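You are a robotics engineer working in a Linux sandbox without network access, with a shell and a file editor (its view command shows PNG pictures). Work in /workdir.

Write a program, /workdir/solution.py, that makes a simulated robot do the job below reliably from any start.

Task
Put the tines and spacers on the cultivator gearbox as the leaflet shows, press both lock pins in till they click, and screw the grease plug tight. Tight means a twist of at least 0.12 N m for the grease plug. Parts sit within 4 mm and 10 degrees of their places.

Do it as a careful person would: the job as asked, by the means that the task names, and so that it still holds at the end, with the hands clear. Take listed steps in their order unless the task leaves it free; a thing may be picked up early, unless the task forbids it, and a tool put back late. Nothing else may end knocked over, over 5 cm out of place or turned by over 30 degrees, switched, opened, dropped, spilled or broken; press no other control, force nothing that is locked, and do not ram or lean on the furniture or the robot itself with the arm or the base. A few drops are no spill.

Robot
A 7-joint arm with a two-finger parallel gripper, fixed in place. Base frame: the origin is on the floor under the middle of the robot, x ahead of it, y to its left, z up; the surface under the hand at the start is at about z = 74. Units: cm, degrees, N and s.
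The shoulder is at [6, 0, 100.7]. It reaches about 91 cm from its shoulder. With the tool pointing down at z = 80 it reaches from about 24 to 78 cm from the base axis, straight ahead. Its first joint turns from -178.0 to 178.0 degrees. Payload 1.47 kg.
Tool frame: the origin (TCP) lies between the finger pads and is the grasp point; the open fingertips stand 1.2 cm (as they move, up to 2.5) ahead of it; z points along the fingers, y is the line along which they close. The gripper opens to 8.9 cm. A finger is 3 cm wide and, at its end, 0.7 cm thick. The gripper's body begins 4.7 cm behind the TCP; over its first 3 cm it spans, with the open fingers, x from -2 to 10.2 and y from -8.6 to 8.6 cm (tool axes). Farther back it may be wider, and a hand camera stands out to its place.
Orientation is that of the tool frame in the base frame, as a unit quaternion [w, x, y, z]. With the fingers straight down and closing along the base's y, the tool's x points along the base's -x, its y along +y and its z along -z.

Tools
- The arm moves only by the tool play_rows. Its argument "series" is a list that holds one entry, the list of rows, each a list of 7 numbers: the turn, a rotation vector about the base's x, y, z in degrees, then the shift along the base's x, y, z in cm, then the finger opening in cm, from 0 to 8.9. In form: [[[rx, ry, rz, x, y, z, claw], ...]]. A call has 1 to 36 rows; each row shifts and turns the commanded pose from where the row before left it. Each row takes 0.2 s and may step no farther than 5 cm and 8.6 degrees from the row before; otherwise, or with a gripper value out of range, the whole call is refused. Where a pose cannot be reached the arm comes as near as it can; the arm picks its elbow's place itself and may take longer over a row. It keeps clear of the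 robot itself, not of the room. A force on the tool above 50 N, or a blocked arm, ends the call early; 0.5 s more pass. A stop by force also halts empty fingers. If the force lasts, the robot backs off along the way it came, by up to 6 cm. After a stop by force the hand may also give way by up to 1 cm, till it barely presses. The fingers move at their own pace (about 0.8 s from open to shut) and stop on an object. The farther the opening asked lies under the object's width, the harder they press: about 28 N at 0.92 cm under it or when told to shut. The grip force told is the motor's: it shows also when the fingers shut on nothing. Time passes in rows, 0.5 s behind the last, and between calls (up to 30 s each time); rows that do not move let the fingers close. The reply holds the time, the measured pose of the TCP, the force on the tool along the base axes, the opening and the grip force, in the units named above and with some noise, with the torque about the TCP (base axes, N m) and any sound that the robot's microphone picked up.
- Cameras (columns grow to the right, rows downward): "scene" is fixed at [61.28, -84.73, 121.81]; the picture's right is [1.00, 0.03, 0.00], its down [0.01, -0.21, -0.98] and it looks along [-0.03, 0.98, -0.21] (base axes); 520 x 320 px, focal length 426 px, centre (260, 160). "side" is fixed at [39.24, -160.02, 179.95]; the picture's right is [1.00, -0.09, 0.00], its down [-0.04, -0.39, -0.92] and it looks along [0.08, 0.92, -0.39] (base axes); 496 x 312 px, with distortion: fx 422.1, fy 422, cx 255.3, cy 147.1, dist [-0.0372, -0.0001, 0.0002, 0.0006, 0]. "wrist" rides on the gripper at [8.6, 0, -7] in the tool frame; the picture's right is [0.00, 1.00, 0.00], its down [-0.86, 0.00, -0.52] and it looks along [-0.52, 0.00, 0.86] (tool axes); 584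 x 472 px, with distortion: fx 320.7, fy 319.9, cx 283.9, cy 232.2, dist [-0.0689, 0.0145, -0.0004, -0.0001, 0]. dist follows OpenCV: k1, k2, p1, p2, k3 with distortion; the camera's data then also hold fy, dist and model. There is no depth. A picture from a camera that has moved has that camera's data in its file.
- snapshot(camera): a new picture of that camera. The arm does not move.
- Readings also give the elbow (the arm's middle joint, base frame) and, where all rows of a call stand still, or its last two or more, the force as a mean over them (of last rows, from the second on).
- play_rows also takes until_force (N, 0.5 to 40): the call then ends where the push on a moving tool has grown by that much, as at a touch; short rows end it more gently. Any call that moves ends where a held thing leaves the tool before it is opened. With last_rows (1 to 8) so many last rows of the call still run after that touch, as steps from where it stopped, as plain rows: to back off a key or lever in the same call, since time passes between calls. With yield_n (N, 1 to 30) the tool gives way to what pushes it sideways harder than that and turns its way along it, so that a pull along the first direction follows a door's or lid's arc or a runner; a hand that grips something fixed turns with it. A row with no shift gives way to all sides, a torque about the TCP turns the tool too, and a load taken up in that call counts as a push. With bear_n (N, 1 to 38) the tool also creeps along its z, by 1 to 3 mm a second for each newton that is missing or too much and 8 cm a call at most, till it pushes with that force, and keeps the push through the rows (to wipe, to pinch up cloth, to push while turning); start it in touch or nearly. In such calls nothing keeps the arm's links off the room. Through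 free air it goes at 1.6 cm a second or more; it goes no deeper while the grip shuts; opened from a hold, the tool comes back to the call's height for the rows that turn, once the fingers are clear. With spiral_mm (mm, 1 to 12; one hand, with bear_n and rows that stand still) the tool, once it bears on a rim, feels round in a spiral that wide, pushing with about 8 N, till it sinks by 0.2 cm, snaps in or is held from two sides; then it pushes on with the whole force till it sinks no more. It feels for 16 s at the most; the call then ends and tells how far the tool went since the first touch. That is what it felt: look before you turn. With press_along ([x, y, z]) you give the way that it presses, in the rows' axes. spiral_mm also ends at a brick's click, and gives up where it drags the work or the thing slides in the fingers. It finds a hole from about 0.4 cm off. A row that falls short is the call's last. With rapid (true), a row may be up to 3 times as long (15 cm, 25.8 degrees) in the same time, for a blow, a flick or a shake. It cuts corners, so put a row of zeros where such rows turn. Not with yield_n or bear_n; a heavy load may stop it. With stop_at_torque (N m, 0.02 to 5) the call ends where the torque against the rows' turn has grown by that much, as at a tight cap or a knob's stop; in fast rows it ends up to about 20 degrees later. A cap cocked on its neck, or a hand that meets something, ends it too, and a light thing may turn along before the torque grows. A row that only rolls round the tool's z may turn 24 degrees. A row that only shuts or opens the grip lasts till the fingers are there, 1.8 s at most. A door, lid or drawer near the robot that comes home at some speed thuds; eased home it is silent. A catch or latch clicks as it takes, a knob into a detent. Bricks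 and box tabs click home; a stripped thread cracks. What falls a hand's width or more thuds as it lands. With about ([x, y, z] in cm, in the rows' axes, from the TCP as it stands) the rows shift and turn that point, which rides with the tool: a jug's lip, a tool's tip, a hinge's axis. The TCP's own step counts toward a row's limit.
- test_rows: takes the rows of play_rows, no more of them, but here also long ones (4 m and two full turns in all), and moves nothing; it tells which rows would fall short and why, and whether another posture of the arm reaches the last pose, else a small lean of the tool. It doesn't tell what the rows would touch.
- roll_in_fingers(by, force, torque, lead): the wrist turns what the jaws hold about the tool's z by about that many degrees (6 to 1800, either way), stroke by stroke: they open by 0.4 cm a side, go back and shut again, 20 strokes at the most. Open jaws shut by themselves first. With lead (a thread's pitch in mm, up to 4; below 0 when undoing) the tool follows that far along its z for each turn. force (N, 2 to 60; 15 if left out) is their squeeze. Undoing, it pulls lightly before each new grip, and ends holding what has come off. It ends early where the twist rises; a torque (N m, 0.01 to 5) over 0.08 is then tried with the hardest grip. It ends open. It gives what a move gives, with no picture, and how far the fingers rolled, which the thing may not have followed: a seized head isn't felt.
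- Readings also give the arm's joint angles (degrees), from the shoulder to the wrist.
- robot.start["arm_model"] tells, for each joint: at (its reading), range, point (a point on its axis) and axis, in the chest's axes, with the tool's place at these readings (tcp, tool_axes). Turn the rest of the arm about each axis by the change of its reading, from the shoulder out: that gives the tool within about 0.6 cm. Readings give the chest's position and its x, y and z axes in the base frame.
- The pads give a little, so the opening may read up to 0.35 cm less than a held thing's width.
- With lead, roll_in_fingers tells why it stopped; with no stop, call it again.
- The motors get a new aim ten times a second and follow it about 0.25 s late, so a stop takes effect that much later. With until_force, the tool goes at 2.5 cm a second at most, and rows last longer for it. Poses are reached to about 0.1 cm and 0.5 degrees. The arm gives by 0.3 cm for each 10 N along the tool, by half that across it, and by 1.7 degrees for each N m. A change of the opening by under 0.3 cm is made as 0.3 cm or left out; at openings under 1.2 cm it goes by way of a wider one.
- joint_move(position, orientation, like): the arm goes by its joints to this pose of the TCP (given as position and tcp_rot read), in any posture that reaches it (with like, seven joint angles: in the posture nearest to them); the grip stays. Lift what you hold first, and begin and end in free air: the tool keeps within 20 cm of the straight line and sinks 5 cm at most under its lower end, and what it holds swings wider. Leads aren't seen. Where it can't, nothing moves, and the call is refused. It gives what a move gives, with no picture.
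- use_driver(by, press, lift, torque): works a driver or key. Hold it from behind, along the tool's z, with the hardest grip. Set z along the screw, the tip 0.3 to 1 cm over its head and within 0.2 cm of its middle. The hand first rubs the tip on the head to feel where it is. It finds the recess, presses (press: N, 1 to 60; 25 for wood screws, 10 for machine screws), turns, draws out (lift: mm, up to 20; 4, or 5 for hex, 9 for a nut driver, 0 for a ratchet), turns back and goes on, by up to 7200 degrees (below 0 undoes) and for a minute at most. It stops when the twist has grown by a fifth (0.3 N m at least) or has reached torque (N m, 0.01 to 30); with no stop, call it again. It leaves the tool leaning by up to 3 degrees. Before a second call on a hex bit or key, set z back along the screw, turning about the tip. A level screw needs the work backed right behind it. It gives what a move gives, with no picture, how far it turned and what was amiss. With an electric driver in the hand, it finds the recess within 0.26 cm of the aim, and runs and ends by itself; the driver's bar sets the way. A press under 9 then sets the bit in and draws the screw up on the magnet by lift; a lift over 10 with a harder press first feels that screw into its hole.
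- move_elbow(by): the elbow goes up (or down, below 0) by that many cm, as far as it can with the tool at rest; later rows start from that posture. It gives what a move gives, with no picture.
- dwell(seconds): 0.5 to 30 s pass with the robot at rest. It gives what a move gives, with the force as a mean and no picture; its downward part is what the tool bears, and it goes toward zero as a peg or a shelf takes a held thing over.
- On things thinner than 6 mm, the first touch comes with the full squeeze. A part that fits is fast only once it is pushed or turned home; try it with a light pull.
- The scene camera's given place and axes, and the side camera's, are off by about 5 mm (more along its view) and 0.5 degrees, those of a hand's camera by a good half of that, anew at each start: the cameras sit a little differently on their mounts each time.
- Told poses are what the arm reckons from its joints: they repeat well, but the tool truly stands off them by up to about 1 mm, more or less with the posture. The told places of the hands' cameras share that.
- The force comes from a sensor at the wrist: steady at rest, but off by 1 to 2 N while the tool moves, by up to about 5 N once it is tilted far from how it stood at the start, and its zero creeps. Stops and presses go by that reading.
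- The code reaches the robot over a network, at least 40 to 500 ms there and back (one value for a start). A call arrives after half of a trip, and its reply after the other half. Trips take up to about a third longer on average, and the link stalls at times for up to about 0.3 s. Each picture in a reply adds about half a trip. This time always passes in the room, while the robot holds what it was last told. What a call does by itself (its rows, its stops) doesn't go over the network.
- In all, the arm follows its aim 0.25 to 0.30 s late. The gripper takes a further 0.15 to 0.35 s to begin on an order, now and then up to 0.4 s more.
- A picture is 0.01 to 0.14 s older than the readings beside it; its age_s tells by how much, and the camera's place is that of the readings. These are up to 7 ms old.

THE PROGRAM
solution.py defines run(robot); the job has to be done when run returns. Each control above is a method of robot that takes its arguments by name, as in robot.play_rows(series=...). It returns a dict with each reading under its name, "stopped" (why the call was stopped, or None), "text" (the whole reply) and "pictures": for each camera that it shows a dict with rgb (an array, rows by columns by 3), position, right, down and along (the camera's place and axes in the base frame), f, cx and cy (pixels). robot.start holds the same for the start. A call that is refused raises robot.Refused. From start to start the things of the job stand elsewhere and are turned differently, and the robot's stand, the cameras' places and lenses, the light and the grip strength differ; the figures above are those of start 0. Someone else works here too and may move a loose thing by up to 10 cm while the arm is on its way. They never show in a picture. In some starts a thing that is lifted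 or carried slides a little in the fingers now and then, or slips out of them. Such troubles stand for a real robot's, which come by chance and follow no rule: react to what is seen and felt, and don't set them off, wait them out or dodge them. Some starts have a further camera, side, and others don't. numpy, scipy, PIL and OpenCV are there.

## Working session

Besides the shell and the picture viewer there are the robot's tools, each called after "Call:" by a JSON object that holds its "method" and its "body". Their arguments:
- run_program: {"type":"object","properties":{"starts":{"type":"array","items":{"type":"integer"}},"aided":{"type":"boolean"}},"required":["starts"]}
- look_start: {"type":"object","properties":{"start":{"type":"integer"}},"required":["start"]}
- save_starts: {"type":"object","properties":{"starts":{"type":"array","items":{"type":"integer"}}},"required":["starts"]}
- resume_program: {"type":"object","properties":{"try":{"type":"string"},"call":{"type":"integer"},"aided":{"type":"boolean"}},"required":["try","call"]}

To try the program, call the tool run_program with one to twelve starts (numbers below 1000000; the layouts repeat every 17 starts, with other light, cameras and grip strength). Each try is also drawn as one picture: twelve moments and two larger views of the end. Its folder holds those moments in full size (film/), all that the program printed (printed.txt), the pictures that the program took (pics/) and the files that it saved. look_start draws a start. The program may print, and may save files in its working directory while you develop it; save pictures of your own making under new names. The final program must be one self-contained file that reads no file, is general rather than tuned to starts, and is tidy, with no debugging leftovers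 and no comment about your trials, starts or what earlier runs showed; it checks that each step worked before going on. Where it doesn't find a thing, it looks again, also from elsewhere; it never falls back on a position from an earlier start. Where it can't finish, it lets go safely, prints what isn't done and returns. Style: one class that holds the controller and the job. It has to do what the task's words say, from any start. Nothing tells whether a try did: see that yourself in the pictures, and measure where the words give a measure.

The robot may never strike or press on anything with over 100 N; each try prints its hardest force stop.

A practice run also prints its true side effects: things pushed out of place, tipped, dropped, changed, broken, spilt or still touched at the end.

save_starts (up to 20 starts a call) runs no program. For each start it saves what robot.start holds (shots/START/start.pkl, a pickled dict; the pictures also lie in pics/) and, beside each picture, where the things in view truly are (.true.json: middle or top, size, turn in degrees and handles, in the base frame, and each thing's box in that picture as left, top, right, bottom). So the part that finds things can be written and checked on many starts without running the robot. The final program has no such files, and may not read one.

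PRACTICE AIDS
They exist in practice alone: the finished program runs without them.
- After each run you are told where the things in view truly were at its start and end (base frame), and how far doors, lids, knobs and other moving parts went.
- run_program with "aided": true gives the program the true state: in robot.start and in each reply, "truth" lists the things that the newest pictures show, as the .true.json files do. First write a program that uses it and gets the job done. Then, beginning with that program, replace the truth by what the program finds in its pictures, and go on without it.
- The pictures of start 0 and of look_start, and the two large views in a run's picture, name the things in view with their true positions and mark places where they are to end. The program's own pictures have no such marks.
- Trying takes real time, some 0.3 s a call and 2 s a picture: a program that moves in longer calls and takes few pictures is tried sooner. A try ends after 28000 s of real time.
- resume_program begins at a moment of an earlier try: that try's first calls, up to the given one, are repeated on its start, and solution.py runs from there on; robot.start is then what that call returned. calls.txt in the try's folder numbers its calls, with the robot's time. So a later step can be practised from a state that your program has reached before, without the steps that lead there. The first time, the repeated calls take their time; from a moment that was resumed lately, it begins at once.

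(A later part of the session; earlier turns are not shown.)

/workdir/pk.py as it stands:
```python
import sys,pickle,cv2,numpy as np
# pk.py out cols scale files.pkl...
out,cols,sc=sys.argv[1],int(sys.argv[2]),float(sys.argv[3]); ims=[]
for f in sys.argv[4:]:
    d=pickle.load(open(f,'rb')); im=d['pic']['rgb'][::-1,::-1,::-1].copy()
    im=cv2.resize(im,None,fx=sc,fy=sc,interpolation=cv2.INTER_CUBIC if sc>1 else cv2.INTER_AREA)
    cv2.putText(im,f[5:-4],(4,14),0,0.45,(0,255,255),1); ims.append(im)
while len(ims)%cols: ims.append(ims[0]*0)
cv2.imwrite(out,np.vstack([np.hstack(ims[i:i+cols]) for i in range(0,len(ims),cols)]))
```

Call:
{"method": "run_program", "body": {"starts": [2,3,5,8,9,10], "aided": true}}

```text
start 2: the program ran to its end; ended at 711 s after 337 calls; force stops 0; side effects: none; picture: runs/022_start2/film.png
truly, at the start (base frame, cm): dust cap middle [18.4, 51.7, 77.3], turned -135.0 degrees; short spacer middle [14.2, 55.9, 76.3], turned -135.0 degrees; star tine middle [22.9, 68.9, 82.7], turned 45.0 degrees; long spacer middle [9.4, 60.6, 76.3], turned -135.0 degrees; star tine middle [16.5, 75.3, 82.7], turned 45.0 degrees; end collar middle [4.8, 65.3, 76.7], turned -135.0 degrees; dust cap middle [44.6, 25.5, 77.3], turned -135.0 degrees; short spacer middle [48.8, 21.3, 76.3], turned -135.0 degrees; star tine middle [61.8, 30.0, 82.7], turned 45.0 degrees; long spacer middle [53.6, 16.5, 76.3], turned -135.0 degrees; star tine middle [68.2, 23.7, 82.7], turned 45.0 degrees; end collar middle [58.2, 11.9, 76.7], turned -135.0 degrees; lock pin middle [26.8, 40.8, 75.6], turned 99.0 degrees; lock pin middle [35.7, 29.1, 75.6], turned 123.0 degrees; grease plug middle [31.3, 32.8, 76.1], turned 103.0 degrees
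truly, at the end (base frame, cm): dust cap middle [38.1, 50.3, 85.9], turned -135.0 degrees; short spacer middle [37.1, 51.3, 85.9], turned -135.0 degrees; star tine middle [35.7, 52.7, 85.9], turned -135.0 degrees; long spacer middle [33.8, 54.6, 85.9], turned -135.0 degrees; star tine middle [31.9, 56.5, 85.9], turned -135.0 degrees; end collar middle [30.7, 57.7, 85.9], turned -135.0 degrees; dust cap middle [43.2, 45.2, 85.9], turned -135.0 degrees; short spacer middle [44.2, 44.2, 85.9], turned -135.0 degrees; star tine middle [45.6, 42.8, 85.9], turned 45.0 degrees; long spacer middle [47.5, 40.9, 85.9], turned -135.0 degrees; star tine middle [49.4, 39.0, 85.9], turned -135.0 degrees; end collar middle [50.7, 37.8, 85.9], turned -135.0 degrees; lock pin middle [29.7, 58.7, 86.5], turned 176.0 degrees; lock pin middle [51.7, 36.8, 86.5], turned -88.0 degrees; grease plug middle [40.7, 47.8, 91.7], turned 94.0 degrees; cultivator gearbox middle [41.7, 48.8, 83.6], turned -45.0 degrees
All parts are on, both pins clicked and the plug is tight.

start 3: the program ran to its end; ended at 747 s after 387 calls; force stops 0; side effects: none; picture: runs/022_start3/film.png
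truly, at the start (base frame, cm): dust cap middle [22.0, 41.1, 77.3], turned -135.0 degrees; short spacer middle [17.7, 45.3, 76.3], turned -135.0 degrees; star tine middle [26.5, 58.3, 82.7], turned 45.0 degrees; long spacer middle [13.0, 50.0, 76.3], turned -135.0 degrees; star tine middle [20.1, 64.7, 82.7], turned 45.0 degrees; end collar middle [8.3, 54.7, 76.7], turned -135.0 degrees; dust cap middle [48.1, 14.9, 77.3], turned -135.0 degrees; short spacer middle [52.4, 10.7, 76.3], turned -135.0 degrees; star tine middle [65.4, 19.4, 82.7], turned 45.0 degrees; long spacer middle [57.1, 5.9, 76.3], turned -135.0 degrees; star tine middle [71.7, 13.1, 82.7], turned 45.0 degrees; end collar middle [61.8, 1.3, 76.7], turned -135.0 degrees; lock pin middle [29.8, 21.7, 74.7], turned 3.0 degrees; lock pin middle [41.2, 17.3, 75.6], turned 93.0 degrees; grease plug middle [37.3, 21.4, 76.1], turned 10.0 degrees; cultivator gearbox middle [45.2, 38.2, 83.6], turned -45.0 degrees
truly, at the end (base frame, cm): dust cap middle [41.6, 39.7, 85.9], turned -135.0 degrees; short spacer middle [40.6, 40.7, 85.9], turned 45.0 degrees; star tine middle [39.2, 42.1, 85.9], turned -135.0 degrees; long spacer middle [37.3, 44.0, 85.9], turned 45.0 degrees; star tine middle [35.4, 45.9, 85.9], turned -135.0 degrees; end collar middle [34.2, 47.1, 85.9], turned -135.0 degrees; dust cap middle [46.7, 34.6, 85.9], turned 45.0 degrees; short spacer middle [47.7, 33.6, 85.9], turned 45.0 degrees; star tine middle [49.1, 32.2, 85.9], turned 45.0 degrees; long spacer middle [51.0, 30.3, 85.9], turned 45.0 degrees; star tine middle [52.9, 28.4, 85.9], turned 45.0 degrees; end collar middle [54.1, 27.2, 85.9], turned 45.0 degrees; lock pin middle [33.2, 48.1, 86.5], turned -152.0 degrees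; lock pin middle [55.1, 26.2, 86.5], turned -43.0 degrees; grease plug middle [44.2, 37.1, 91.7], turned -18.0 degrees; cultivator gearbox middle [45.2, 38.2, 83.6], turned -45.0 degrees
right lock pin: the fingers met something on the way down
right lock pin: the fingers met something on the way down
All parts are on, both pins clicked and the plug is tight.

start 5: the program ran to its end; ended at 640 s after 348 calls; force stops 1, the hardest at 59 N; side effects: none; picture: runs/022_start5/film.png
truly, at the start (base frame, cm): dust cap middle [32.6, 44.6, 77.3], turned -135.0 degrees; short spacer middle [28.3, 48.8, 76.3], turned -135.0 degrees; star tine middle [37.1, 61.8, 82.7], turned 45.0 degrees; long spacer middle [23.6, 53.6, 76.3], turned -135.0 degrees; star tine middle [30.7, 68.2, 82.7], turned 45.0 degrees; end collar middle [18.9, 58.2, 76.7], turned -135.0 degrees; dust cap middle [58.7, 18.5, 77.3], turned -135.0 degrees; short spacer middle [63.0, 14.2, 76.3], turned -135.0 degrees; star tine middle [76.0, 23.0, 82.7], turned 45.0 degrees; long spacer middle [67.7, 9.5, 76.3], turned -135.0 degrees; star tine middle [82.3, 16.6, 82.7], turned 45.0 degrees; end collar middle [72.4, 4.8, 76.7], turned -135.0 degrees; lock pin middle [38.2, 26.6, 74.7], turned 28.0 degrees; lock pin middle [49.4, 31.9, 75.6], turned 11.0 degrees; grease plug middle [48.3, 26.8, 76.1], turned 40.0 degrees
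truly, at the end (base frame, cm): dust cap middle [52.3, 43.2, 85.9], turned -135.0 degrees; short spacer middle [51.2, 44.2, 85.9], turned 45.0 degrees; star tine middle [49.8, 45.6, 85.9], turned 43.0 degrees; long spacer middle [47.9, 47.6, 85.9], turned -135.0 degrees; star tine middle [46.0, 49.5, 85.9], turned -128.0 degrees; dust cap middle [57.3, 38.1, 85.9], turned 45.0 degrees; short spacer middle [58.3, 37.2, 85.9], turned -135.0 degrees; star tine middle [59.7, 35.7, 85.9], turned -135.0 degrees; long spacer middle [61.6, 33.8, 85.9], turned 45.0 degrees; star tine middle [63.6, 31.9, 85.9], turned -135.0 degrees; end collar middle [64.7, 30.7, 85.9], turned 45.0 degrees; grease plug middle [54.8, 40.7, 91.7], turned 23.0 degrees; cultivator gearbox middle [55.9, 41.7, 83.6], turned -45.0 degrees; tine kit board middle [53.4, 39.3, 78.3], turned -45.0 degrees; tine leaflet middle [81.5, 60.7, 87.3], turned -26.0 degrees
All parts are on, both pins clicked and the plug is tight.

start 8: the program ran to its end; ended at 730 s after 370 calls; force stops 0; side effects: none; picture: runs/022_start8/film.png
truly, at the start (base frame, cm): dust cap middle [11.3, 51.7, 77.3], turned -135.0 degrees; short spacer middle [7.1, 55.9, 76.3], turned -135.0 degrees; star tine middle [15.8, 68.9, 82.7], turned 45.0 degrees; long spacer middle [2.4, 60.6, 76.3], turned -135.0 degrees; star tine middle [9.5, 75.3, 82.7], turned 45.0 degrees; end collar middle [-2.3, 65.3, 76.7], turned -135.0 degrees; dust cap middle [37.5, 25.5, 77.3], turned -135.0 degrees; short spacer middle [41.8, 21.3, 76.3], turned -135.0 degrees; star tine middle [54.7, 30.0, 82.7], turned 45.0 degrees; long spacer middle [46.5, 16.5, 76.3], turned -135.0 degrees; star tine middle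 [61.1, 23.7, 82.7], turned 45.0 degrees; end collar middle [51.2, 11.9, 76.7], turned -135.0 degrees; lock pin middle [12.8, 41.9, 75.0], turned -99.0 degrees; lock pin middle [32.8, 34.2, 75.6], turned 97.0 degrees; grease plug middle [21.9, 36.2, 76.1], turned 144.0 degrees; cultivator gearbox middle [34.6, 48.8, 83.6], turned -45.0 degrees
truly, at the end (base frame, cm): dust cap middle [31.0, 50.3, 85.9], turned 45.0 degrees; short spacer middle [30.0, 51.3, 85.9], turned 45.0 degrees; star tine middle [28.6, 52.7, 85.9], turned -135.0 degrees; long spacer middle [26.7, 54.6, 85.9], turned 45.0 degrees; star tine middle [24.8, 56.5, 85.9], turned 45.0 degrees; end collar middle [23.6, 57.7, 85.9], turned 45.0 degrees; dust cap middle [36.1, 45.2, 85.9], turned -135.0 degrees; short spacer middle [37.1, 44.2, 85.9], turned -135.0 degrees; star tine middle [38.5, 42.8, 85.9], turned 45.0 degrees; long spacer middle [40.5, 40.9, 85.9], turned -135.0 degrees; star tine middle [42.4, 39.0, 85.9], turned -135.0 degrees; end collar middle [43.6, 37.8, 85.9], turned -135.0 degrees; lock pin middle [22.6, 58.7, 86.5], turned 64.0 degrees; lock pin middle [44.6, 36.8, 86.5], turned -46.0 degrees; grease plug middle [33.6, 47.8, 91.7], turned 66.0 degrees; cultivator gearbox middle [34.6, 48.8, 83.6], turned -45.0 degrees
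All parts are on, both pins clicked and the plug is tight.

start 9: the program ran to its end; ended at 679 s after 342 calls; force stops 0; side effects: none; picture: runs/022_start9/film.png
truly, at the start (base frame, cm): dust cap middle [14.9, 41.1, 77.3], turned -135.0 degrees; short spacer middle [10.7, 45.3, 76.3], turned -135.0 degrees; star tine middle [19.4, 58.3, 82.7], turned 45.0 degrees; long spacer middle [5.9, 50.0, 76.3], turned -135.0 degrees; star tine middle [13.0, 64.7, 82.7], turned 45.0 degrees; end collar middle [1.2, 54.7, 76.7], turned -135.0 degrees; dust cap middle [41.1, 14.9, 77.3], turned -135.0 degrees; short spacer middle [45.3, 10.7, 76.3], turned -135.0 degrees; star tine middle [58.3, 19.4, 82.7], turned 45.0 degrees; long spacer middle [50.0, 5.9, 76.3], turned -135.0 degrees; star tine middle [64.7, 13.0, 82.7], turned 45.0 degrees; end collar middle [54.7, 1.2, 76.7], turned -135.0 degrees; lock pin middle [29.1, 21.2, 75.6], turned 27.0 degrees; grease plug middle [38.9, 20.9, 76.1], turned 22.0 degrees; cultivator gearbox middle [38.2, 38.2, 83.6], turned -45.0 degrees
truly, at the end (base frame, cm): dust cap middle [34.6, 39.7, 85.9], turned -135.0 degrees; short spacer middle [33.6, 40.7, 85.9], turned -135.0 degrees; star tine middle [32.2, 42.1, 85.9], turned -135.0 degrees; long spacer middle [30.3, 44.0, 85.9], turned -135.0 degrees; star tine middle [28.4, 45.9, 85.9], turned -135.0 degrees; end collar middle [27.1, 47.1, 85.9], turned -135.0 degrees; dust cap middle [39.7, 34.6, 85.9], turned -135.0 degrees; short spacer middle [40.7, 33.6, 85.9], turned -135.0 degrees; star tine middle [42.0, 32.2, 85.9], turned 45.0 degrees; long spacer middle [44.0, 30.3, 85.9], turned -135.0 degrees; star tine middle [45.9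, 28.4, 85.9], turned -135.0 degrees; lock pin middle [26.1, 48.1, 86.5], turned 123.0 degrees; lock pin middle [48.1, 26.1, 86.5], turned -67.0 degrees; grease plug middle [37.1, 37.1, 91.7], turned 130.0 degrees; cultivator gearbox middle [38.2, 38.2, 83.6], turned -45.0 degrees; tine kit board middle [35.7, 35.7, 78.3], turned -45.0 degrees
All parts are on, both pins clicked and the plug is tight.

start 10: the program ran to its end; ended at 497 s after 216 calls; force stops 1, the hardest at 55 N; side effects: none; picture: runs/022_start10/film.png
truly, at the start (base frame, cm): dust cap middle [11.4, 44.6, 77.3], turned -135.0 degrees; short spacer middle [7.1, 48.8, 76.3], turned -135.0 degrees; star tine middle [15.9, 61.8, 82.7], turned 45.0 degrees; long spacer middle [2.4, 53.6, 76.3], turned -135.0 degrees; star tine middle [9.5, 68.2, 82.7], turned 45.0 degrees; end collar middle [-2.3, 58.2, 76.7], turned -135.0 degrees; dust cap middle [37.5, 18.4, 77.3], turned -135.0 degrees; short spacer middle [41.8, 14.2, 76.3], turned -135.0 degrees; star tine middle [54.8, 22.9, 82.7], turned 45.0 degrees; long spacer middle [46.5, 9.4, 76.3], turned -135.0 degrees; star tine middle [61.1, 16.6, 82.7], turned 45.0 degrees; end collar middle [51.2, 4.8, 76.7], turned -135.0 degrees; lock pin middle [27.3, 25.2, 75.6], turned 5.0 degrees; grease plug middle [27.3, 32.4, 76.1], turned -98.0 degrees; cultivator gearbox middle [34.7, 41.7, 83.6], turned -45.0 degrees; tine kit board middle [32.2, 39.2, 78.3], turned -45.0 degrees
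truly, at the end (base frame, cm): dust cap middle [28.4, 45.0, 85.9], turned -136.0 degrees; short spacer middle [27.5, 46.0, 85.9], turned -136.0 degrees; star tine middle [13.5, 63.8, 82.7], turned 45.0 degrees; long spacer middle [-0.2, 55.6, 76.3], turned -136.0 degrees; star tine middle [7.1, 70.2, 82.7], turned 45.0 degrees; end collar middle [-4.8, 60.3, 76.7], turned -135.0 degrees; dust cap middle [33.5, 39.8, 85.9], turned 44.0 degrees; short spacer middle [34.5, 38.8, 85.9], turned -136.0 degrees; star tine middle [44.6, 31.6, 82.5], turned -58.0 degrees; long spacer middle [43.5, 11.1, 76.3], turned -136.0 degrees; star tine middle [58.3, 18.1, 82.7], turned 44.0 degrees; end collar middle [48.1, 6.3, 76.7], turned -135.0 degrees; lock pin middle [30.0, 22.4, 75.7], turned 45.0 degrees; lock pin middle [10.7, 41.6, 75.7], turned 44.0 degrees; grease plug middle [24.5, 34.2, 76.1], turned -99.0 degrees; cultivator gearbox middle [32.0, 43.5, 83.6], turned -46.0 degrees
right tine: the arm met something: stopped in row 4: the force on the tool passed its limit at 55 N (the readings are from after the stop); the commanded pose is now the measured one
right tine: it has turned over in the fingers
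right tine: it stopped 7.6 cm short of its place
right tine: the fingers cannot get at it where it lies
right tine: the fingers cannot get at it where it lies
Stopped: no success with the right tine
Not done: right tine, left tine, right long spacer, left long spacer, right tine, left tine, right end collar, left end collar, right lock pin, left lock pin, grease plug
```

```bash
cd /workdir && for s in 2 3 5 8 9 10; do echo == $s; grep -E 'STOP|TROUBLE|CHANGED|examined' runs/022_start$s/log.txt | grep -v -E 'rose to|rolled' | cut -c1-260; done
```

```text
== 2
 612  STOP stopped in row 30: it sank and bears again, or is held from two sides; the commanded pose is now the measured one F[0.6 1.1 0.5] c [ 0.08 -0.06 17.59] l1 h10 w 2.47 j [-9 89  4 67 86]
 685  STOP None F[ 0.5 -0.2  0.5] c [-0.   -0.11 19.34] l1 h-60 w 3.77 j [ -5  88   3  68 157]
== 3
  64 right lock pin TROUBLE the fingers met something on the way down c [ 13.41 -14.45   7.95] l15 h49 w 2.27 j [ 24 126   0  57  19]
  77 right lock pin #10 examined [ 12.61 -15.42   0.63] (array([ 12.68, -15.34,   0.86]), array([-0.65, -0.76, -0.02])) err mm[-1 -1  2] tilt 91/90 c [ 13.87 -15.41   9.97] l0 h-0 w 8.88 j [ 24 140   1  42  68]
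  94 right lock pin TROUBLE the fingers met something on the way down c [ 14.22 -15.32   7.38] l17 h51 w 2.27 j [ 26 131  11  52   5]
 107 right lock pin #14 examined [ 12.65 -15.43   0.63] (array([ 12.63, -15.36,   0.78]), array([-0.64, -0.76,  0.01])) err mm[-1 -1  2] tilt 89/90 c [ 13.97 -15.48   9.91] l0 h0 w 8.88 j [ 30 140   1  42  68]
 721  STOP None F[0.8 0.1 0.3] c [ 0.17  0.08 19.08] l1 h-70 w 3.75 j [  0 104   0  63 159]
== 5
 470  STOP stopped in row 7: the force on the tool passed its limit at 59 N (the readings are from after the stop); the commanded pose is now the measured one F[-0.  -0.3  0.9]snap c [16.3   0.16 15.94] l1 h0 w 0.0 j [ 16  62 -12  74  76]
== 8
 101 left lock pin #12 held err mm[-1 -3 -1] tilt 90/96 CHANGED [-0.09  0.   -0.58] [ 0.  1. -0.] err mm[ 0 -2  4] tilt 91/96 c [ -5.3  -14.43   4.17] l15 h-120 w 1.28 j [  28  128    7   48 -132]
 367 right tine #31 held err mm[ 0  0 -2] tilt 90/90 CHANGED [-0.05  0.08 -0.45] [1. 5. 0.] err mm[ 1 -1  3] tilt 91/90 c [18.76 -0.09 11.45] l0 h90 w 0.27 j [  8 108  -3  56  -3]
 379  STOP stopped in row 23: it sank and bears again, or is held from two sides; the commanded pose is now the measured one F[ 0.4 -0.4 -2.2] c [12.46 -0.05 11.24] l5 h90 w 0.27 j [ 10 102  -6  63   7]
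 630  STOP None F[ 1.  -3.1  9.7] c [-0.08  0.01 17.43] l1 h9 w 2.44 j [ 0 99  1 64 95]
 704  STOP None F[-0.6  0.1  0.6] c [-0.1   0.06 19.18] l1 h-50 w 3.76 j [  5  99  -2  65 156]
== 9
 578  STOP None F[0.4 4.5 2.8] c [-0.03  0.09 17.61] l36 h132 w 2.44 j [  1  74 -17 104 -26]
 654  STOP None F[0.1 0.2 0. ] c [ 0.06  0.04 19.35] l0 h-60 w 3.76 j [ 14 116  -1  60 156]
== 10
 289  STOP stopped in row 4: the force on the tool passed its limit at 55 N (the readings are from after the stop); the commanded pose is now the measured one F[-5.4 -1.  -1.6] c [25.46  1.29 13.15] l3 h89 w 0.32 j [-13 112   1  55 -17]
 289 right tine TROUBLE the arm met something: stopped in row 4: the force on the tool passed its limit at 55 N (the readings are from after the stop); the commanded pose is now the measured one c [25.46  1.29 13.15] l3 h89 w 0.32 j [-13 112   1  55 -17]
 323 right tine TROUBLE it has turned over in the fingers c [18.49  0.12 11.22] l0 h90 w 2.12 j [  5 117   0  54 -11]
 421 right tine #29 examined [  5.01 -14.66   7.61] (array([  5.02, -14.68,   7.61]), array([1., 0., 0.])) err mm[0 1 0] tilt 90/90 c [ 11.52 -14.67  25.53] l0 h0 w 8.87 j [ 18 136   9  71  77]
 465 right tine TROUBLE it stopped 7.6 cm short of its place c [14.36  1.18 23.24] l10 h90 w 1.28 j [10 97 -4 80 -2]
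 486 right tine #35 examined [13.21  1.08 11.  ] (array([14.27,  1.34,  7.76]), array([0.99, 0.03, 0.16])) err mm[1 1 3] tilt 81/80 c [19.64  1.15 28.95] l0 h0 w 8.87 j [ 2 99  0 76 78]
 486 right tine TROUBLE the fingers cannot get at it where it lies c [19.64  1.15 28.95] l0 h0 w 8.87 j [ 2 99  0 76 78]
 486 right tine TROUBLE the fingers cannot get at it where it lies c [19.64  1.15 28.95] l0 h0 w 8.87 j [ 2 99  0 76 78]
```

View /workdir/runs/022_start10/film.png

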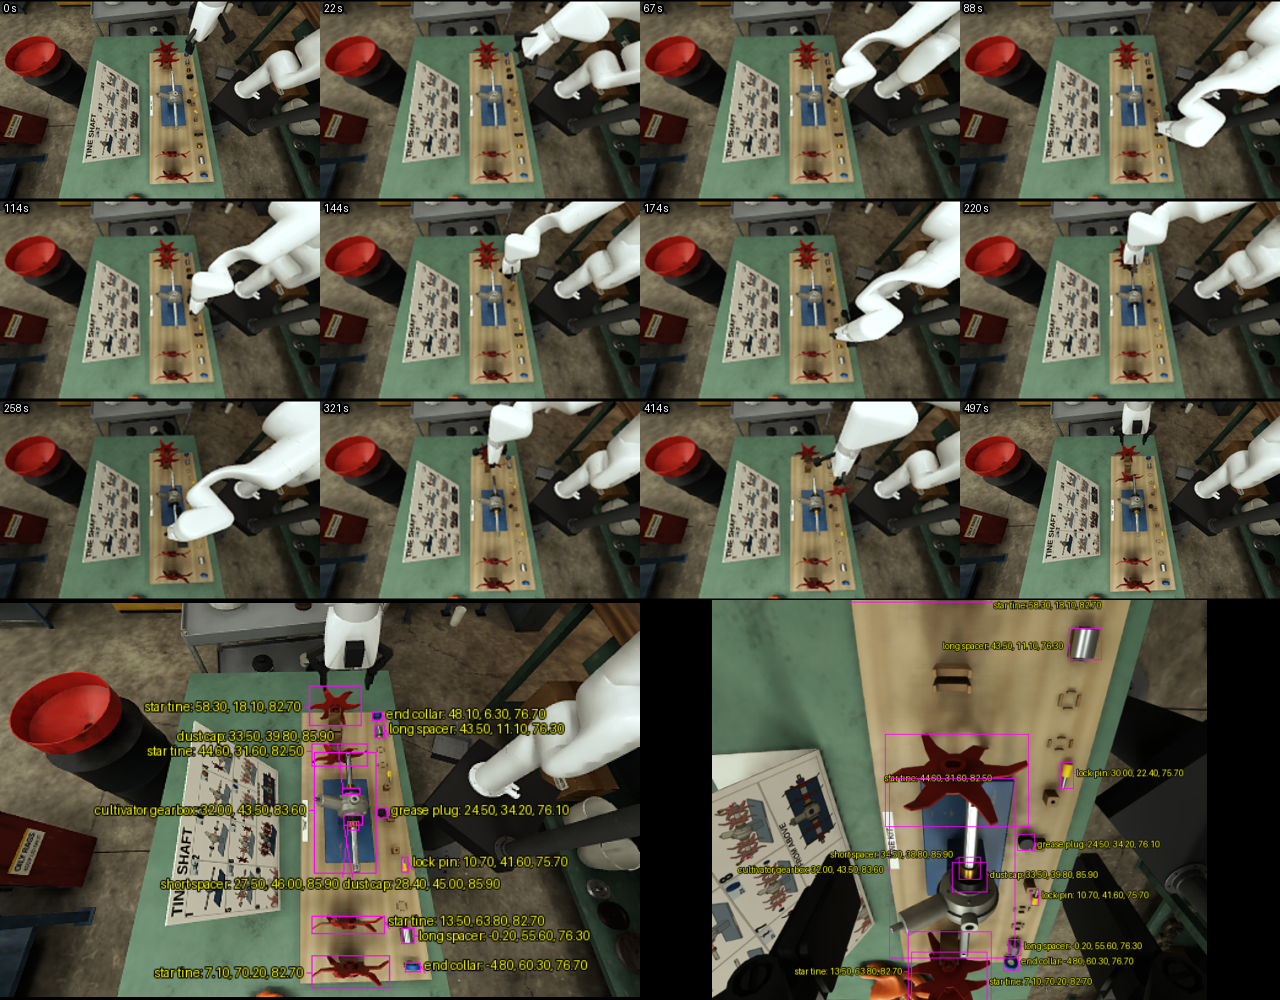

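```bash
cd /workdir && sed -n '/^ 2[4-9][0-9] /,$p' runs/022_start10/log.txt | cut -c1-220 | head -40; awk '$0 ~ /./' runs/022_start10/calls.txt | sed -n '118,150p' | cut -c1-250; ls runs/022_start10 | head -60 | tr '\n' ' '
```

```text
 246 left short spacer #19 located [0. 0. 0.] err mm[0 1 1] tilt 90/90 c [-25.65 -12.85   7.  ] l0 h-0 w 4.28 j [  4 121  -2  42 136]
 256 left short spacer #20 held err mm[ 0  0 -1] tilt 90/90 c [-18.31   0.    10.96] l0 h0 w 2.69 j [  1 103   0  55 121]
 268 left short spacer let go c [-5.   -0.02 11.01] l0 h-0 w 2.69 j [ -3 116   1  51 107]
 280 right tine #21 located [0. 0. 0.] err mm[0 1 0] tilt 90/90 c [27.63  2.37 19.96] l0 h90 w 1.89 j [-12 102   4  64 -22]
 289  STOP stopped in row 4: the force on the tool passed its limit at 55 N (the readings are from after the stop); the commanded pose is now the measured one F[-5.4 -1.  -1.6] c [25.46  1.29 13.15] l3 h89 w 0.32 j [-13 
 289 right tine TROUBLE the arm met something: stopped in row 4: the force on the tool passed its limit at 55 N (the readings are from after the stop); the commanded pose is now the measured one c [25.46  1.29 13.15] l3 
 294  joint_move c [25.48  2.29 21.65] l2 h91 w 0.27 j [-11  94   4  75 -21]
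 298 right tine #22 held err mm[ 1  4 35] tilt 90/91 c [27.5   2.41 13.23] l0 h90 w 0.27 j [  0 104   0  60 -19]
 303 right tine let go c [27.54  2.46 11.56] l0 h90 w 0.27 j [  0 106   0  58 -20]
 307 right tine #23 located [-0.7 -1.   0. ] err mm[-1  2  2] tilt 90/88 c [27.51  2.4  23.82] l0 h90 w 1.28 j [  1  97   0  70 -20]
 312 right tine #24 located [ 0. -0.  0.] err mm[0 2 2] tilt 90/88 c [26.8   1.37 20.14] l0 h82 w 1.89 j [  0 105   0  63 -12]
 323 right tine TROUBLE it has turned over in the fingers c [18.49  0.12 11.22] l0 h90 w 2.12 j [  5 117   0  54 -11]
 330 right tine let go c [  5.06 -14.01   9.33] l0 h90 w 0.27 j [ 16 149   6  49   2]
 333 right tine search c [  5.03 -14.    21.67] l0 h90 w 1.28 j [ 14 140   6  64   1]
 421 right tine #29 examined [  5.01 -14.66   7.61] (array([  5.02, -14.68,   7.61]), array([1., 0., 0.])) err mm[0 1 0] tilt 90/90 c [ 11.52 -14.67  25.53] l0 h0 w 8.87 j [ 18 136   9  71  77]
 437 right tine #30 located [ 0.  -0.1  0. ] err mm[0 0 0] tilt 90/90 c [  5.04 -13.38  19.95] l10 h90 w 1.92 j [ 14 132   4  71   2]
 450 right tine #31 held err mm[0 1 1] tilt 90/90 c [18.66  0.01 11.02] l10 h90 w 0.27 j [  8 106  -4  68  -8]
 462 right tine let go c [14.65  0.01 11.  ] l10 h90 w 0.27 j [ 10 109  -5  67  -2]
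 465 right tine TROUBLE it stopped 7.6 cm short of its place c [14.36  1.18 23.24] l10 h90 w 1.28 j [10 97 -4 80 -2]
 471 right tine #32 located [-1.4  1.1  0. ] err mm[-10  -2  35] tilt 90/80 c [14.67  0.02 23.32] l0 h90 w 1.89 j [ 10 111  -1  66  -6]
 475 right tine #33 located NONE  c [13.17  1.07 23.31] l0 h82 w 1.89 j [ 11 109  -1  66   4]
 475 right tine search c [13.17  1.07 23.31] l0 h82 w 1.89 j [ 11 109  -1  66   4]
 486 right tine #35 examined [13.21  1.08 11.  ] (array([14.27,  1.34,  7.76]), array([0.99, 0.03, 0.16])) err mm[1 1 3] tilt 81/80 c [19.64  1.15 28.95] l0 h0 w 8.87 j [ 2 99  0 76 78]
    plan right tine True None None
 486 right tine TROUBLE the fingers cannot get at it where it lies c [19.64  1.15 28.95] l0 h0 w 8.87 j [ 2 99  0 76 78]
    plan right tine True None None
 486 right tine TROUBLE the fingers cannot get at it where it lies c [19.64  1.15 28.95] l0 h0 w 8.87 j [ 2 99  0 76 78]
118 251.3 s play_rows
119 252.8 s play_rows
120 255.0 s play_rows
121 256.2 s play_rows
122 256.6 s snapshot
123 258.0 s play_rows
124 259.1 s play_rows
125 262.6 s play_rows
126 268.2 s play_rows
127 270.6 s play_rows
128 272.1 s play_rows
129 274.4 s play_rows
130 279.0 s play_rows
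131 280.1 s play_rows
132 280.5 s snapshot
133 282.4 s play_rows
134 284.1 s play_rows
135 285.9 s play_rows
136 287.6 s play_rows
137 289.3 s play_rows
138 290.5 s play_rows
139 292.0 s play_rows
140 293.6 s play_rows
141 295.0 s joint_move
142 296.5 s play_rows
143 297.7 s play_rows
144 298.1 s snapshot
145 299.6 s play_rows
146 300.7 s play_rows
147 302.8 s play_rows
148 304.3 s play_rows
149 306.0 s play_rows
150 307.2 s play_rows
001_first.pkl 002_survey.pkl 003_survey.pkl 004_survey.pkl 005_survey.pkl 006_survey.pkl 007_locate_right_lock_pin.pkl 008_held_right_lock_pin.pkl 009_locate_right_lock_pin.pkl 010_locate_left_lock_pin.pkl 011_held_left_lock_pin.pkl 012_locate_left_lock_pin.pkl 013_locate_right_dust_cap.pkl 014_held_right_dust_cap.pkl 015_locate_left_dust_cap.pkl 016_held_left_dust_cap.pkl 017_locate_right_short_spacer.pkl 018_held_right_short_spacer.pkl 019_locate_left_short_spacer.pkl 020_held_left_short_spacer.pkl 021_locate_right_tine.pkl 022_held_right_tine.pkl 023_locate_right_tine.pkl 024_locate_right_tine.pkl 025_search_right_tine.pkl 026_search_right_tine.pkl 027_search_right_tine.pkl 028_examine_right_tine.pkl 029_examine_right_tine.pkl 030_locate_right_tine.pkl 031_held_right_tine.pkl 032_locate_right_tine.pkl 033_locate_right_tine.pkl 034_examine_right_tine.pkl 035_examine_right_tine.pkl calls.txt film film.png log.txt pics printed.txt solution.py 
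```

```bash
cd /workdir && python pk.py v/a.png 3 0.75 runs/022_start10/021*.pkl runs/022_start10/022*.pkl runs/022_start10/023*.pkl runs/022_start10/031*.pkl runs/022_start10/032*.pkl runs/022_start10/035*.pkl
```

```text
(no output)
```

View /workdir/v/a.png

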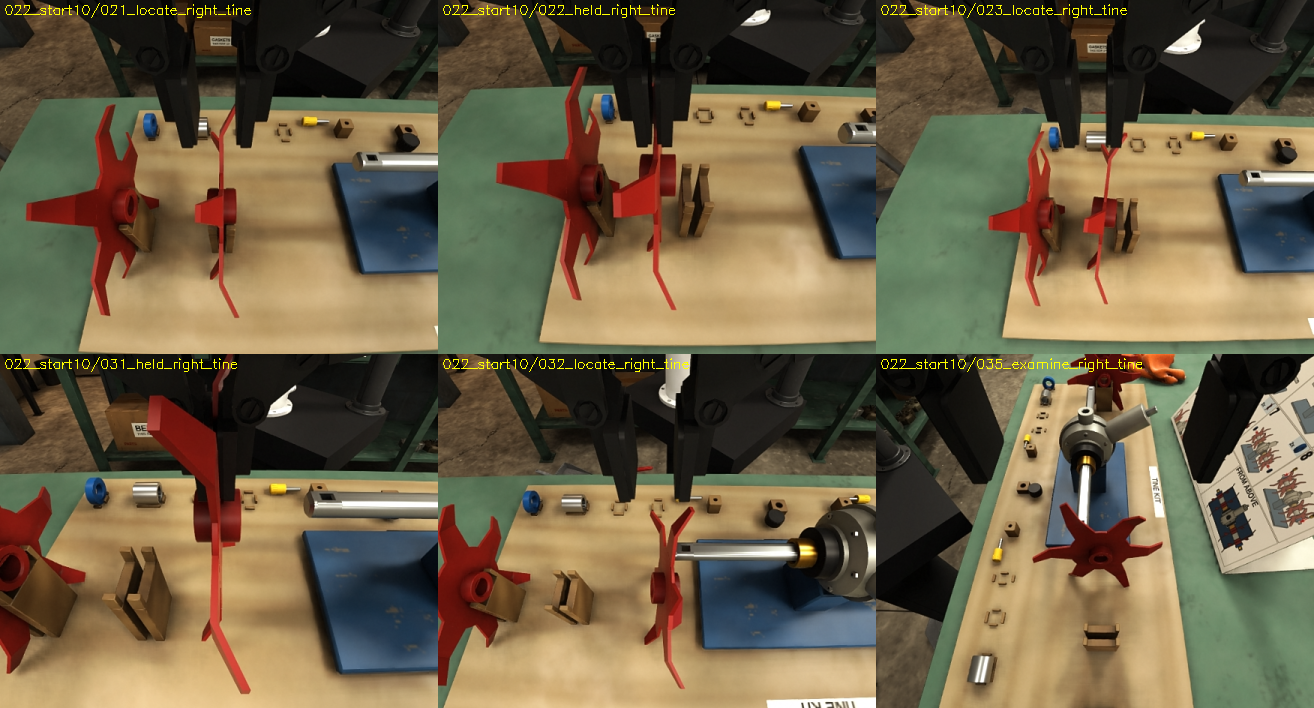

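```bash
cd /workdir && cat > solution.py <<'E'
import numpy as np
def run(robot):
    r=robot.start; print(r['text'][:600])
    for k in range(2):
        r=robot.play_rows(series=[[[0,0,0,0,0,0,0.0]]*2]); print(r['position'],r['wrist_force'],r['wrist_torque'],r['width'],r['grasp_force'])
        r=robot.snapshot(camera='wrist'); t=r['truth']; t=t['things'] if isinstance(t,dict) else t
        print([(q['name'],q['centre'],q['yaw'],q['tilt']) for q in t if 'tine' in q['name']])
E
```

```text
(no output)
```

Call:
{"method": "resume_program", "body": {"try": "022_start10", "call": 136, "aided": true}}

```text
start 10: the program ran to its end; ended at 292 s after 4 calls; force stops 0; side effects: cu inner r is still touched; picture: runs/023_start10/film.png
truly, at the start (base frame, cm): dust cap middle [11.4, 44.6, 77.3], turned -135.0 degrees; short spacer middle [7.1, 48.8, 76.3], turned -135.0 degrees; star tine middle [15.9, 61.8, 82.7], turned 45.0 degrees; long spacer middle [2.4, 53.6, 76.3], turned -135.0 degrees; star tine middle [9.5, 68.2, 82.7], turned 45.0 degrees; end collar middle [-2.3, 58.2, 76.7], turned -135.0 degrees; dust cap middle [37.5, 18.4, 77.3], turned -135.0 degrees; short spacer middle [41.8, 14.2, 76.3], turned -135.0 degrees; star tine middle [54.8, 22.9, 82.7], turned 45.0 degrees; long spacer middle [46.5, 9.4, 76.3], turned -135.0 degrees; star tine middle [61.1, 16.6, 82.7], turned 45.0 degrees; end collar middle [51.2, 4.8, 76.7], turned -135.0 degrees; lock pin middle [27.3, 25.2, 75.6], turned 5.0 degrees; grease plug middle [27.3, 32.4, 76.1], turned -98.0 degrees; cultivator gearbox middle [34.7, 41.7, 83.6], turned -45.0 degrees; tine kit board middle [32.2, 39.2, 78.3], turned -45.0 degrees
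truly, at the end (base frame, cm): dust cap middle [31.1, 43.2, 85.9], turned -135.0 degrees; short spacer middle [30.1, 44.2, 85.9], turned -135.0 degrees; star tine middle [15.9, 61.8, 82.7], turned 45.0 degrees; long spacer middle [2.4, 53.6, 76.3], turned -135.0 degrees; star tine middle [9.5, 68.2, 82.7], turned 45.0 degrees; end collar middle [-2.3, 58.2, 76.7], turned -135.0 degrees; dust cap middle [36.2, 38.1, 85.9], turned 41.0 degrees; star tine middle [54.6, 22.9, 85.1], turned -140.0 degrees; long spacer middle [46.5, 9.5, 76.3], turned -135.0 degrees; star tine middle [61.1, 16.6, 82.7], turned 45.0 degrees; end collar middle [51.2, 4.8, 76.7], turned -135.0 degrees; lock pin middle [32.6, 20.5, 75.6], turned 46.0 degrees; lock pin middle [13.4, 39.7, 75.6], turned 45.0 degrees; grease plug middle [27.3, 32.4, 76.1], turned -98.0 degrees; cultivator gearbox middle [34.7, 41.7, 83.6], turned -45.0 degrees; tine kit board middle [32.2, 39.2, 78.3], turned -45.0 degrees
time_s: 287.6
position: [54.74, 22.98, 92.41]
tcp_rot: [0.0, 0.924, 0.384, -0.001]
wrist_force: [0.2, -0.1, -2.6]
wrist_torque: [0.03, 0.01, -0.01]
width: 0.27
grasp_force: 25.5
joint angles: [37.7, 15.7, -13.7, 104.8, 4.2, 60.0, -22.7]
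elbow: [16.89, 6.8, 127.5]
joints allow a turn about the tool's z of: [230.0, -160.0]
chest position: [0.01, -0.01, 100.7]
chest axes: [[1.0, 0.0, -0.0001], [0.0, 1.0, 0.0], [0.0001, 0.0, 1.0]]
[54.76, 22.98, 92.38] [0.2, -0.2, -2.8] [0.04, 0.03, -0.01] 0.27 24.8
[('star tine', [15.9, 61.8, 82.7], 45.0, 90), ('star tine', [9.5, 68.2, 82.7], 45.0, 90), ('star tine', [54.6, 22.9, 85.1], -140.0, 91), ('star tine', [61.1, 16.6, 82.7], 45.0, 90), ('tine kit board', [32.2, 39.2, 78.3], -45.0, 0)]
[54.76, 22.98, 92.39] [0.1, -0.1, -2.8] [0.03, 0.01, -0.01] 0.27 25.0
[('star tine', [15.9, 61.8, 82.7], 45.0, 90), ('star tine', [9.5, 68.2, 82.7], 45.0, 90), ('star tine', [54.6, 22.9, 85.1], -140.0, 91), ('star tine', [61.1, 16.6, 82.7], 45.0, 90), ('tine kit board', [32.2, 39.2, 78.3], -45.0, 0)]
```

```bash
cd /workdir && grep -H -E 'located NONE|TROUBLE|left the tool' runs/01[0-9]_*/log.txt runs/02[0-2]_*/log.txt 2>/dev/null | grep -v INJECTED | sed 's/runs\///; s/log.txt//' | cut -c1-170 | head -70; sed -n '1,30p' runs/022_start3/log.txt | cut -c1-200
```

```text
019_start12/: 640  STOP stopped in row 24: the held thing left the tool; the commanded pose is now the measured one F[0.1 0.4 0.7] c [ 2.07 -0.52 19.77] l36 h160 w 1.56 j
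019_start12/: 640 grease plug TROUBLE it slipped out of the fingers c [ 2.07 -0.52 19.77] l36 h160 w 1.56 j [  13   84   32   66 -101]
019_start12/: 726 grease plug TROUBLE the grease plug is nowhere to be seen c [-32.12 -13.96  25.06] l31 h90 w 8.89 j [  0 121 -28  35  52]
019_start12/: 801 grease plug TROUBLE the grease plug is nowhere to be seen c [-31.89 -13.88  24.98] l31 h90 w 8.89 j [  3 122 -29  35  52]
019_start12/: 886 grease plug TROUBLE the grease plug is nowhere to be seen c [-32.14 -14.08  24.98] l31 h90 w 8.89 j [ -2 122 -28  35  52]
019_start12/: 971 grease plug TROUBLE the grease plug is nowhere to be seen c [-31.89 -13.88  24.97] l31 h90 w 8.89 j [ -3 121 -29  35  52]
019_start6/:  55  STOP stopped in row 31: the held thing left the tool; the commanded pose is now the measured one F[ 0.1  0.6 -0.4] c [ 14.16 -13.59   5.6 ] l0 h102 w 0.
019_start6/:  55 right lock pin TROUBLE it slipped out of the fingers c [ 14.16 -13.59   5.6 ] l0 h102 w 0.16 j [ 14 123  -6  39 -32]
019_start6/: 153  STOP stopped in row 1: the held thing left the tool; the commanded pose is now the measured one F[ 0.6  0.4 -1.1] c [-19.59 -12.3    6.73] l0 h-0 w 3.55
019_start6/: 153 left dust cap TROUBLE it slipped out of the fingers c [-19.59 -12.3    6.73] l0 h-0 w 3.55 j [ 15 125  -6  40 110]
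019_start6/: 245  STOP stopped in row 3: the held thing left the tool; the commanded pose is now the measured one F[ 0.4  0.7 -0.5] c [-25.61 -12.99   5.98] l0 h-0 w 1.68
019_start6/: 245 left short spacer TROUBLE it slipped out of the fingers c [-25.61 -12.99   5.98] l0 h-0 w 1.68 j [ 10 122  -5  40 117]
019_start6/: 297 left short spacer TROUBLE it stopped 11.3 cm short of its place c [-17.06  -0.11  16.97] l1 h-179 w 3.68 j [ 17  90  -7  64 -76]
019_start6/: 635  STOP stopped in row 5: the held thing left the tool; the commanded pose is now the measured one F[ 0.2  0.1 -0.3] c [ 14.02 -14.14  16.83] l49 h-91 w 0.
019_start6/: 635 right lock pin TROUBLE it slipped out of the fingers c [ 14.02 -14.14  16.83] l49 h-91 w 0.32 j [ 15 144 102  18  63]
021_start0/: 160 left tine TROUBLE the fingers cannot get at it where it lies c [-23.75  -9.29  19.83] l0 h-135 w 8.89 j [ 23  61 -16  79 -93]
021_start0/: 160 left tine TROUBLE the fingers cannot get at it where it lies c [-23.75  -9.29  19.83] l0 h-135 w 8.89 j [ 23  61 -16  79 -93]
021_start0/: 160 left tine TROUBLE the fingers cannot get at it where it lies c [-23.75  -9.29  19.83] l0 h-135 w 8.89 j [ 23  61 -16  79 -93]
021_start0/: 160 left tine TROUBLE the fingers cannot get at it where it lies c [-23.75  -9.29  19.83] l0 h-135 w 8.89 j [ 23  61 -16  79 -93]
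021_start2/: 229  STOP stopped in row 5: the held thing left the tool; the commanded pose is now the measured one F[0.7 0.4 0.5] c [-14.13   0.13  15.48] l10 h90 w 0.0 j 
021_start2/: 229 left tine TROUBLE it slipped out of the fingers c [-14.13   0.13  15.48] l10 h90 w 0.0 j [ 1 94 -6 50 26]
021_start2/: 244 left tine TROUBLE the fingers cannot get at it where it lies c [-18.61  -4.59  29.04] l0 h-135 w 8.88 j [  25   68  -12   85 -101]
021_start2/: 244 left tine TROUBLE the fingers cannot get at it where it lies c [-18.61  -4.59  29.04] l0 h-135 w 8.88 j [  25   68  -12   85 -101]
021_start2/: 244 left tine TROUBLE the fingers cannot get at it where it lies c [-18.61  -4.59  29.04] l0 h-135 w 8.88 j [  25   68  -12   85 -101]
021_start5/:  80 right tine TROUBLE the fingers cannot get at it where it lies c [20.13  5.43 20.88] l20 h90 w 8.88 j [ 10  66   1  54 -23]
021_start5/:  80 right tine TROUBLE the fingers cannot get at it where it lies c [20.13  5.43 20.88] l20 h90 w 8.88 j [ 10  66   1  54 -23]
021_start5/:  80 right tine TROUBLE the fingers cannot get at it where it lies c [20.13  5.43 20.88] l20 h90 w 8.88 j [ 10  66   1  54 -23]
021_start5/:  80 right tine TROUBLE the fingers cannot get at it where it lies c [20.13  5.43 20.88] l20 h90 w 8.88 j [ 10  66   1  54 -23]
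022_start10/: 289 right tine TROUBLE the arm met something: stopped in row 4: the force on the tool passed its limit at 55 N (the readings are from after the stop); the c
022_start10/: 323 right tine TROUBLE it has turned over in the fingers c [18.49  0.12 11.22] l0 h90 w 2.12 j [  5 117   0  54 -11]
022_start10/: 465 right tine TROUBLE it stopped 7.6 cm short of its place c [14.36  1.18 23.24] l10 h90 w 1.28 j [10 97 -4 80 -2]
022_start10/: 475 right tine #33 located NONE  c [13.17  1.07 23.31] l0 h82 w 1.89 j [ 11 109  -1  66   4]
022_start10/: 486 right tine TROUBLE the fingers cannot get at it where it lies c [19.64  1.15 28.95] l0 h0 w 8.87 j [ 2 99  0 76 78]
022_start10/: 486 right tine TROUBLE the fingers cannot get at it where it lies c [19.64  1.15 28.95] l0 h0 w 8.87 j [ 2 99  0 76 78]
022_start3/:  64 right lock pin TROUBLE the fingers met something on the way down c [ 13.41 -14.45   7.95] l15 h49 w 2.27 j [ 24 126   0  57  19]
022_start3/:  94 right lock pin TROUBLE the fingers met something on the way down c [ 14.22 -15.32   7.38] l17 h51 w 2.27 j [ 26 131  11  52   5]
  23  mount [-0.09  0.3  -0.26  0.16 -0.25 -0.07] c [12.48 -7.92 25.05] l23 h-2 w 8.88 j [ 32 135   8  38  71]
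    right lock pin [ 12.66 -15.44   0.63] [-0.68 -0.74  0.  ]
    left lock pin [ -0.1  -20.42  -0.37] [ 0.72 -0.69  0.  ]
    grease plug [  6.29 -16.03   1.55] [ 0.  0. -1.]
    plan right lock pin False 3.2/4.1 w1.3 o2.3 sl75 sw0 [ 14.8  -15.     0.66]
  58 right lock pin #7 located [-0.1 -0.1  0. ] err mm[-2 -3  0] tilt 90/90 c [ 13.32 -14.68   6.84] l15 h47 w 2.27 j [ 24 127   0  55  21]
  64 right lock pin TROUBLE the fingers met something on the way down c [ 13.41 -14.45   7.95] l15 h49 w 2.27 j [ 24 126   0  57  19]
  64 right lock pin search c [ 13.41 -14.45   7.95] l15 h49 w 2.27 j [ 24 126   0  57  19]
  77 right lock pin #10 examined [ 12.61 -15.42   0.63] (array([ 12.68, -15.34,   0.86]), array([-0.65, -0.76, -0.02])) err mm[-1 -1  2] tilt 91/90 c [ 13.87 -15.41   9.97] l0 h-0 w 8.88 j [ 24 140   
    plan right lock pin False 2.4/3.3 w1.3 o2.3 sl75 sw0 [ 14.8  -15.     0.66]
  89 right lock pin #11 located [-0. -0.  0.] err mm[-1 -1  2] tilt 91/90 c [ 14.05 -15.27   7.06] l17 h51 w 2.27 j [ 23 131  11  51   5]
  94 right lock pin TROUBLE the fingers met something on the way down c [ 14.22 -15.32   7.38] l17 h51 w 2.27 j [ 26 131  11  52   5]
  94 right lock pin search c [ 14.22 -15.32   7.38] l17 h51 w 2.27 j [ 26 131  11  52   5]
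 107 right lock pin #14 examined [ 12.65 -15.43   0.63] (array([ 12.63, -15.36,   0.78]), array([-0.64, -0.76,  0.01])) err mm[-1 -1  2] tilt 89/90 c [ 13.97 -15.48   9.91] l0 h0 w 8.88 j [ 30 140   1
    plan right lock pin False 2.2/3.9 w0.5 o2.1 sl75 sw0 [ 14.69 -14.6    0.66]
 119 right lock pin #15 located [-0. -0.  0.] err mm[-1 -2  2] tilt 89/90 c [ 11.86 -16.21   6.98] l16 h50 w 2.05 j [ 35 130  -1  55  21]
 126 right lock pin #16 held err mm[-2 -1  1] tilt 90/89 c [ 14.75 -14.61   3.68] l15 h30 w 0.49 j [ 32 132   4  50  34]
 131 right lock pin let go c [ 14.61 -14.58   0.75] l15 h30 w 0.49 j [ 31 133   1  45  35]
 134 right lock pin #17 located [-0.2  0.   0. ] err mm[-2 -2  1] tilt 90/90 c [ 13.49 -15.29   6.93] l15 h30 w 1.49 j [ 31 130   4  52  33]
    plan right lock pin True 1.8/2.8 w1.3 o2.9 sl35 sw0 [15.55  0.   14.05]
    plan left lock pin False 1.9/2.9 w1.3 o2.9 sl75 sw0 [-14.8  -15.     0.66]
 145 left lock pin #18 located [ 0.2 -0.2  0. ] err mm[ 0 -3 -1] tilt 90/90 c [ -0.29 -20.23   5.79] l15 h136 w 2.89 j [ 45 147 -12  47 -33]
 153 left lock pin #19 held err mm[ 2  1 -1] tilt 90/90 c [-14.76 -15.01   3.66] l15 h180 w 1.27 j [ 55 135 -33  49 -40]
 158 left lock pin let go c [-14.79 -15.02   0.57] l15 h-180 w 1.27 j [ 51 135 -40  47 -35]
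 161 left lock pin #20 located [-0.1 -0.3  0. ] err mm[ 1 -2  0] tilt 90/90 c [-15.03 -15.01   6.81] l15 h-180 w 2.27 j [ 56 134 -32  50 -41]
    plan left lock pin True 0.8/2.1 w1.3 o2.9 sl45 sw0 [-15.55   0.    14.05]
    plan grease plug True 0.2/0.3 w2.5 o4.1 sl0 sw0 [ 0.    0.   17.55]
 166  joint_move c [-15.03 -14.97  25.98] l15 h180 w 2.27 j [ 53 119  -2  76 -68]
 174 right dust cap #21 located [0. 0. 0.] err mm[-1 -1  0] tilt 90/90 c [ 19.69 -13.04   7.59] l0 h-180 w 6.16 j [   1  132    0   39 -117]
 181 right dust cap #22 held err mm[0 0 0] tilt 90/90 c [18.16 -0.07 10.92] l0 h-180 w 4.56 j [   4  101   -2   55 -109]
```

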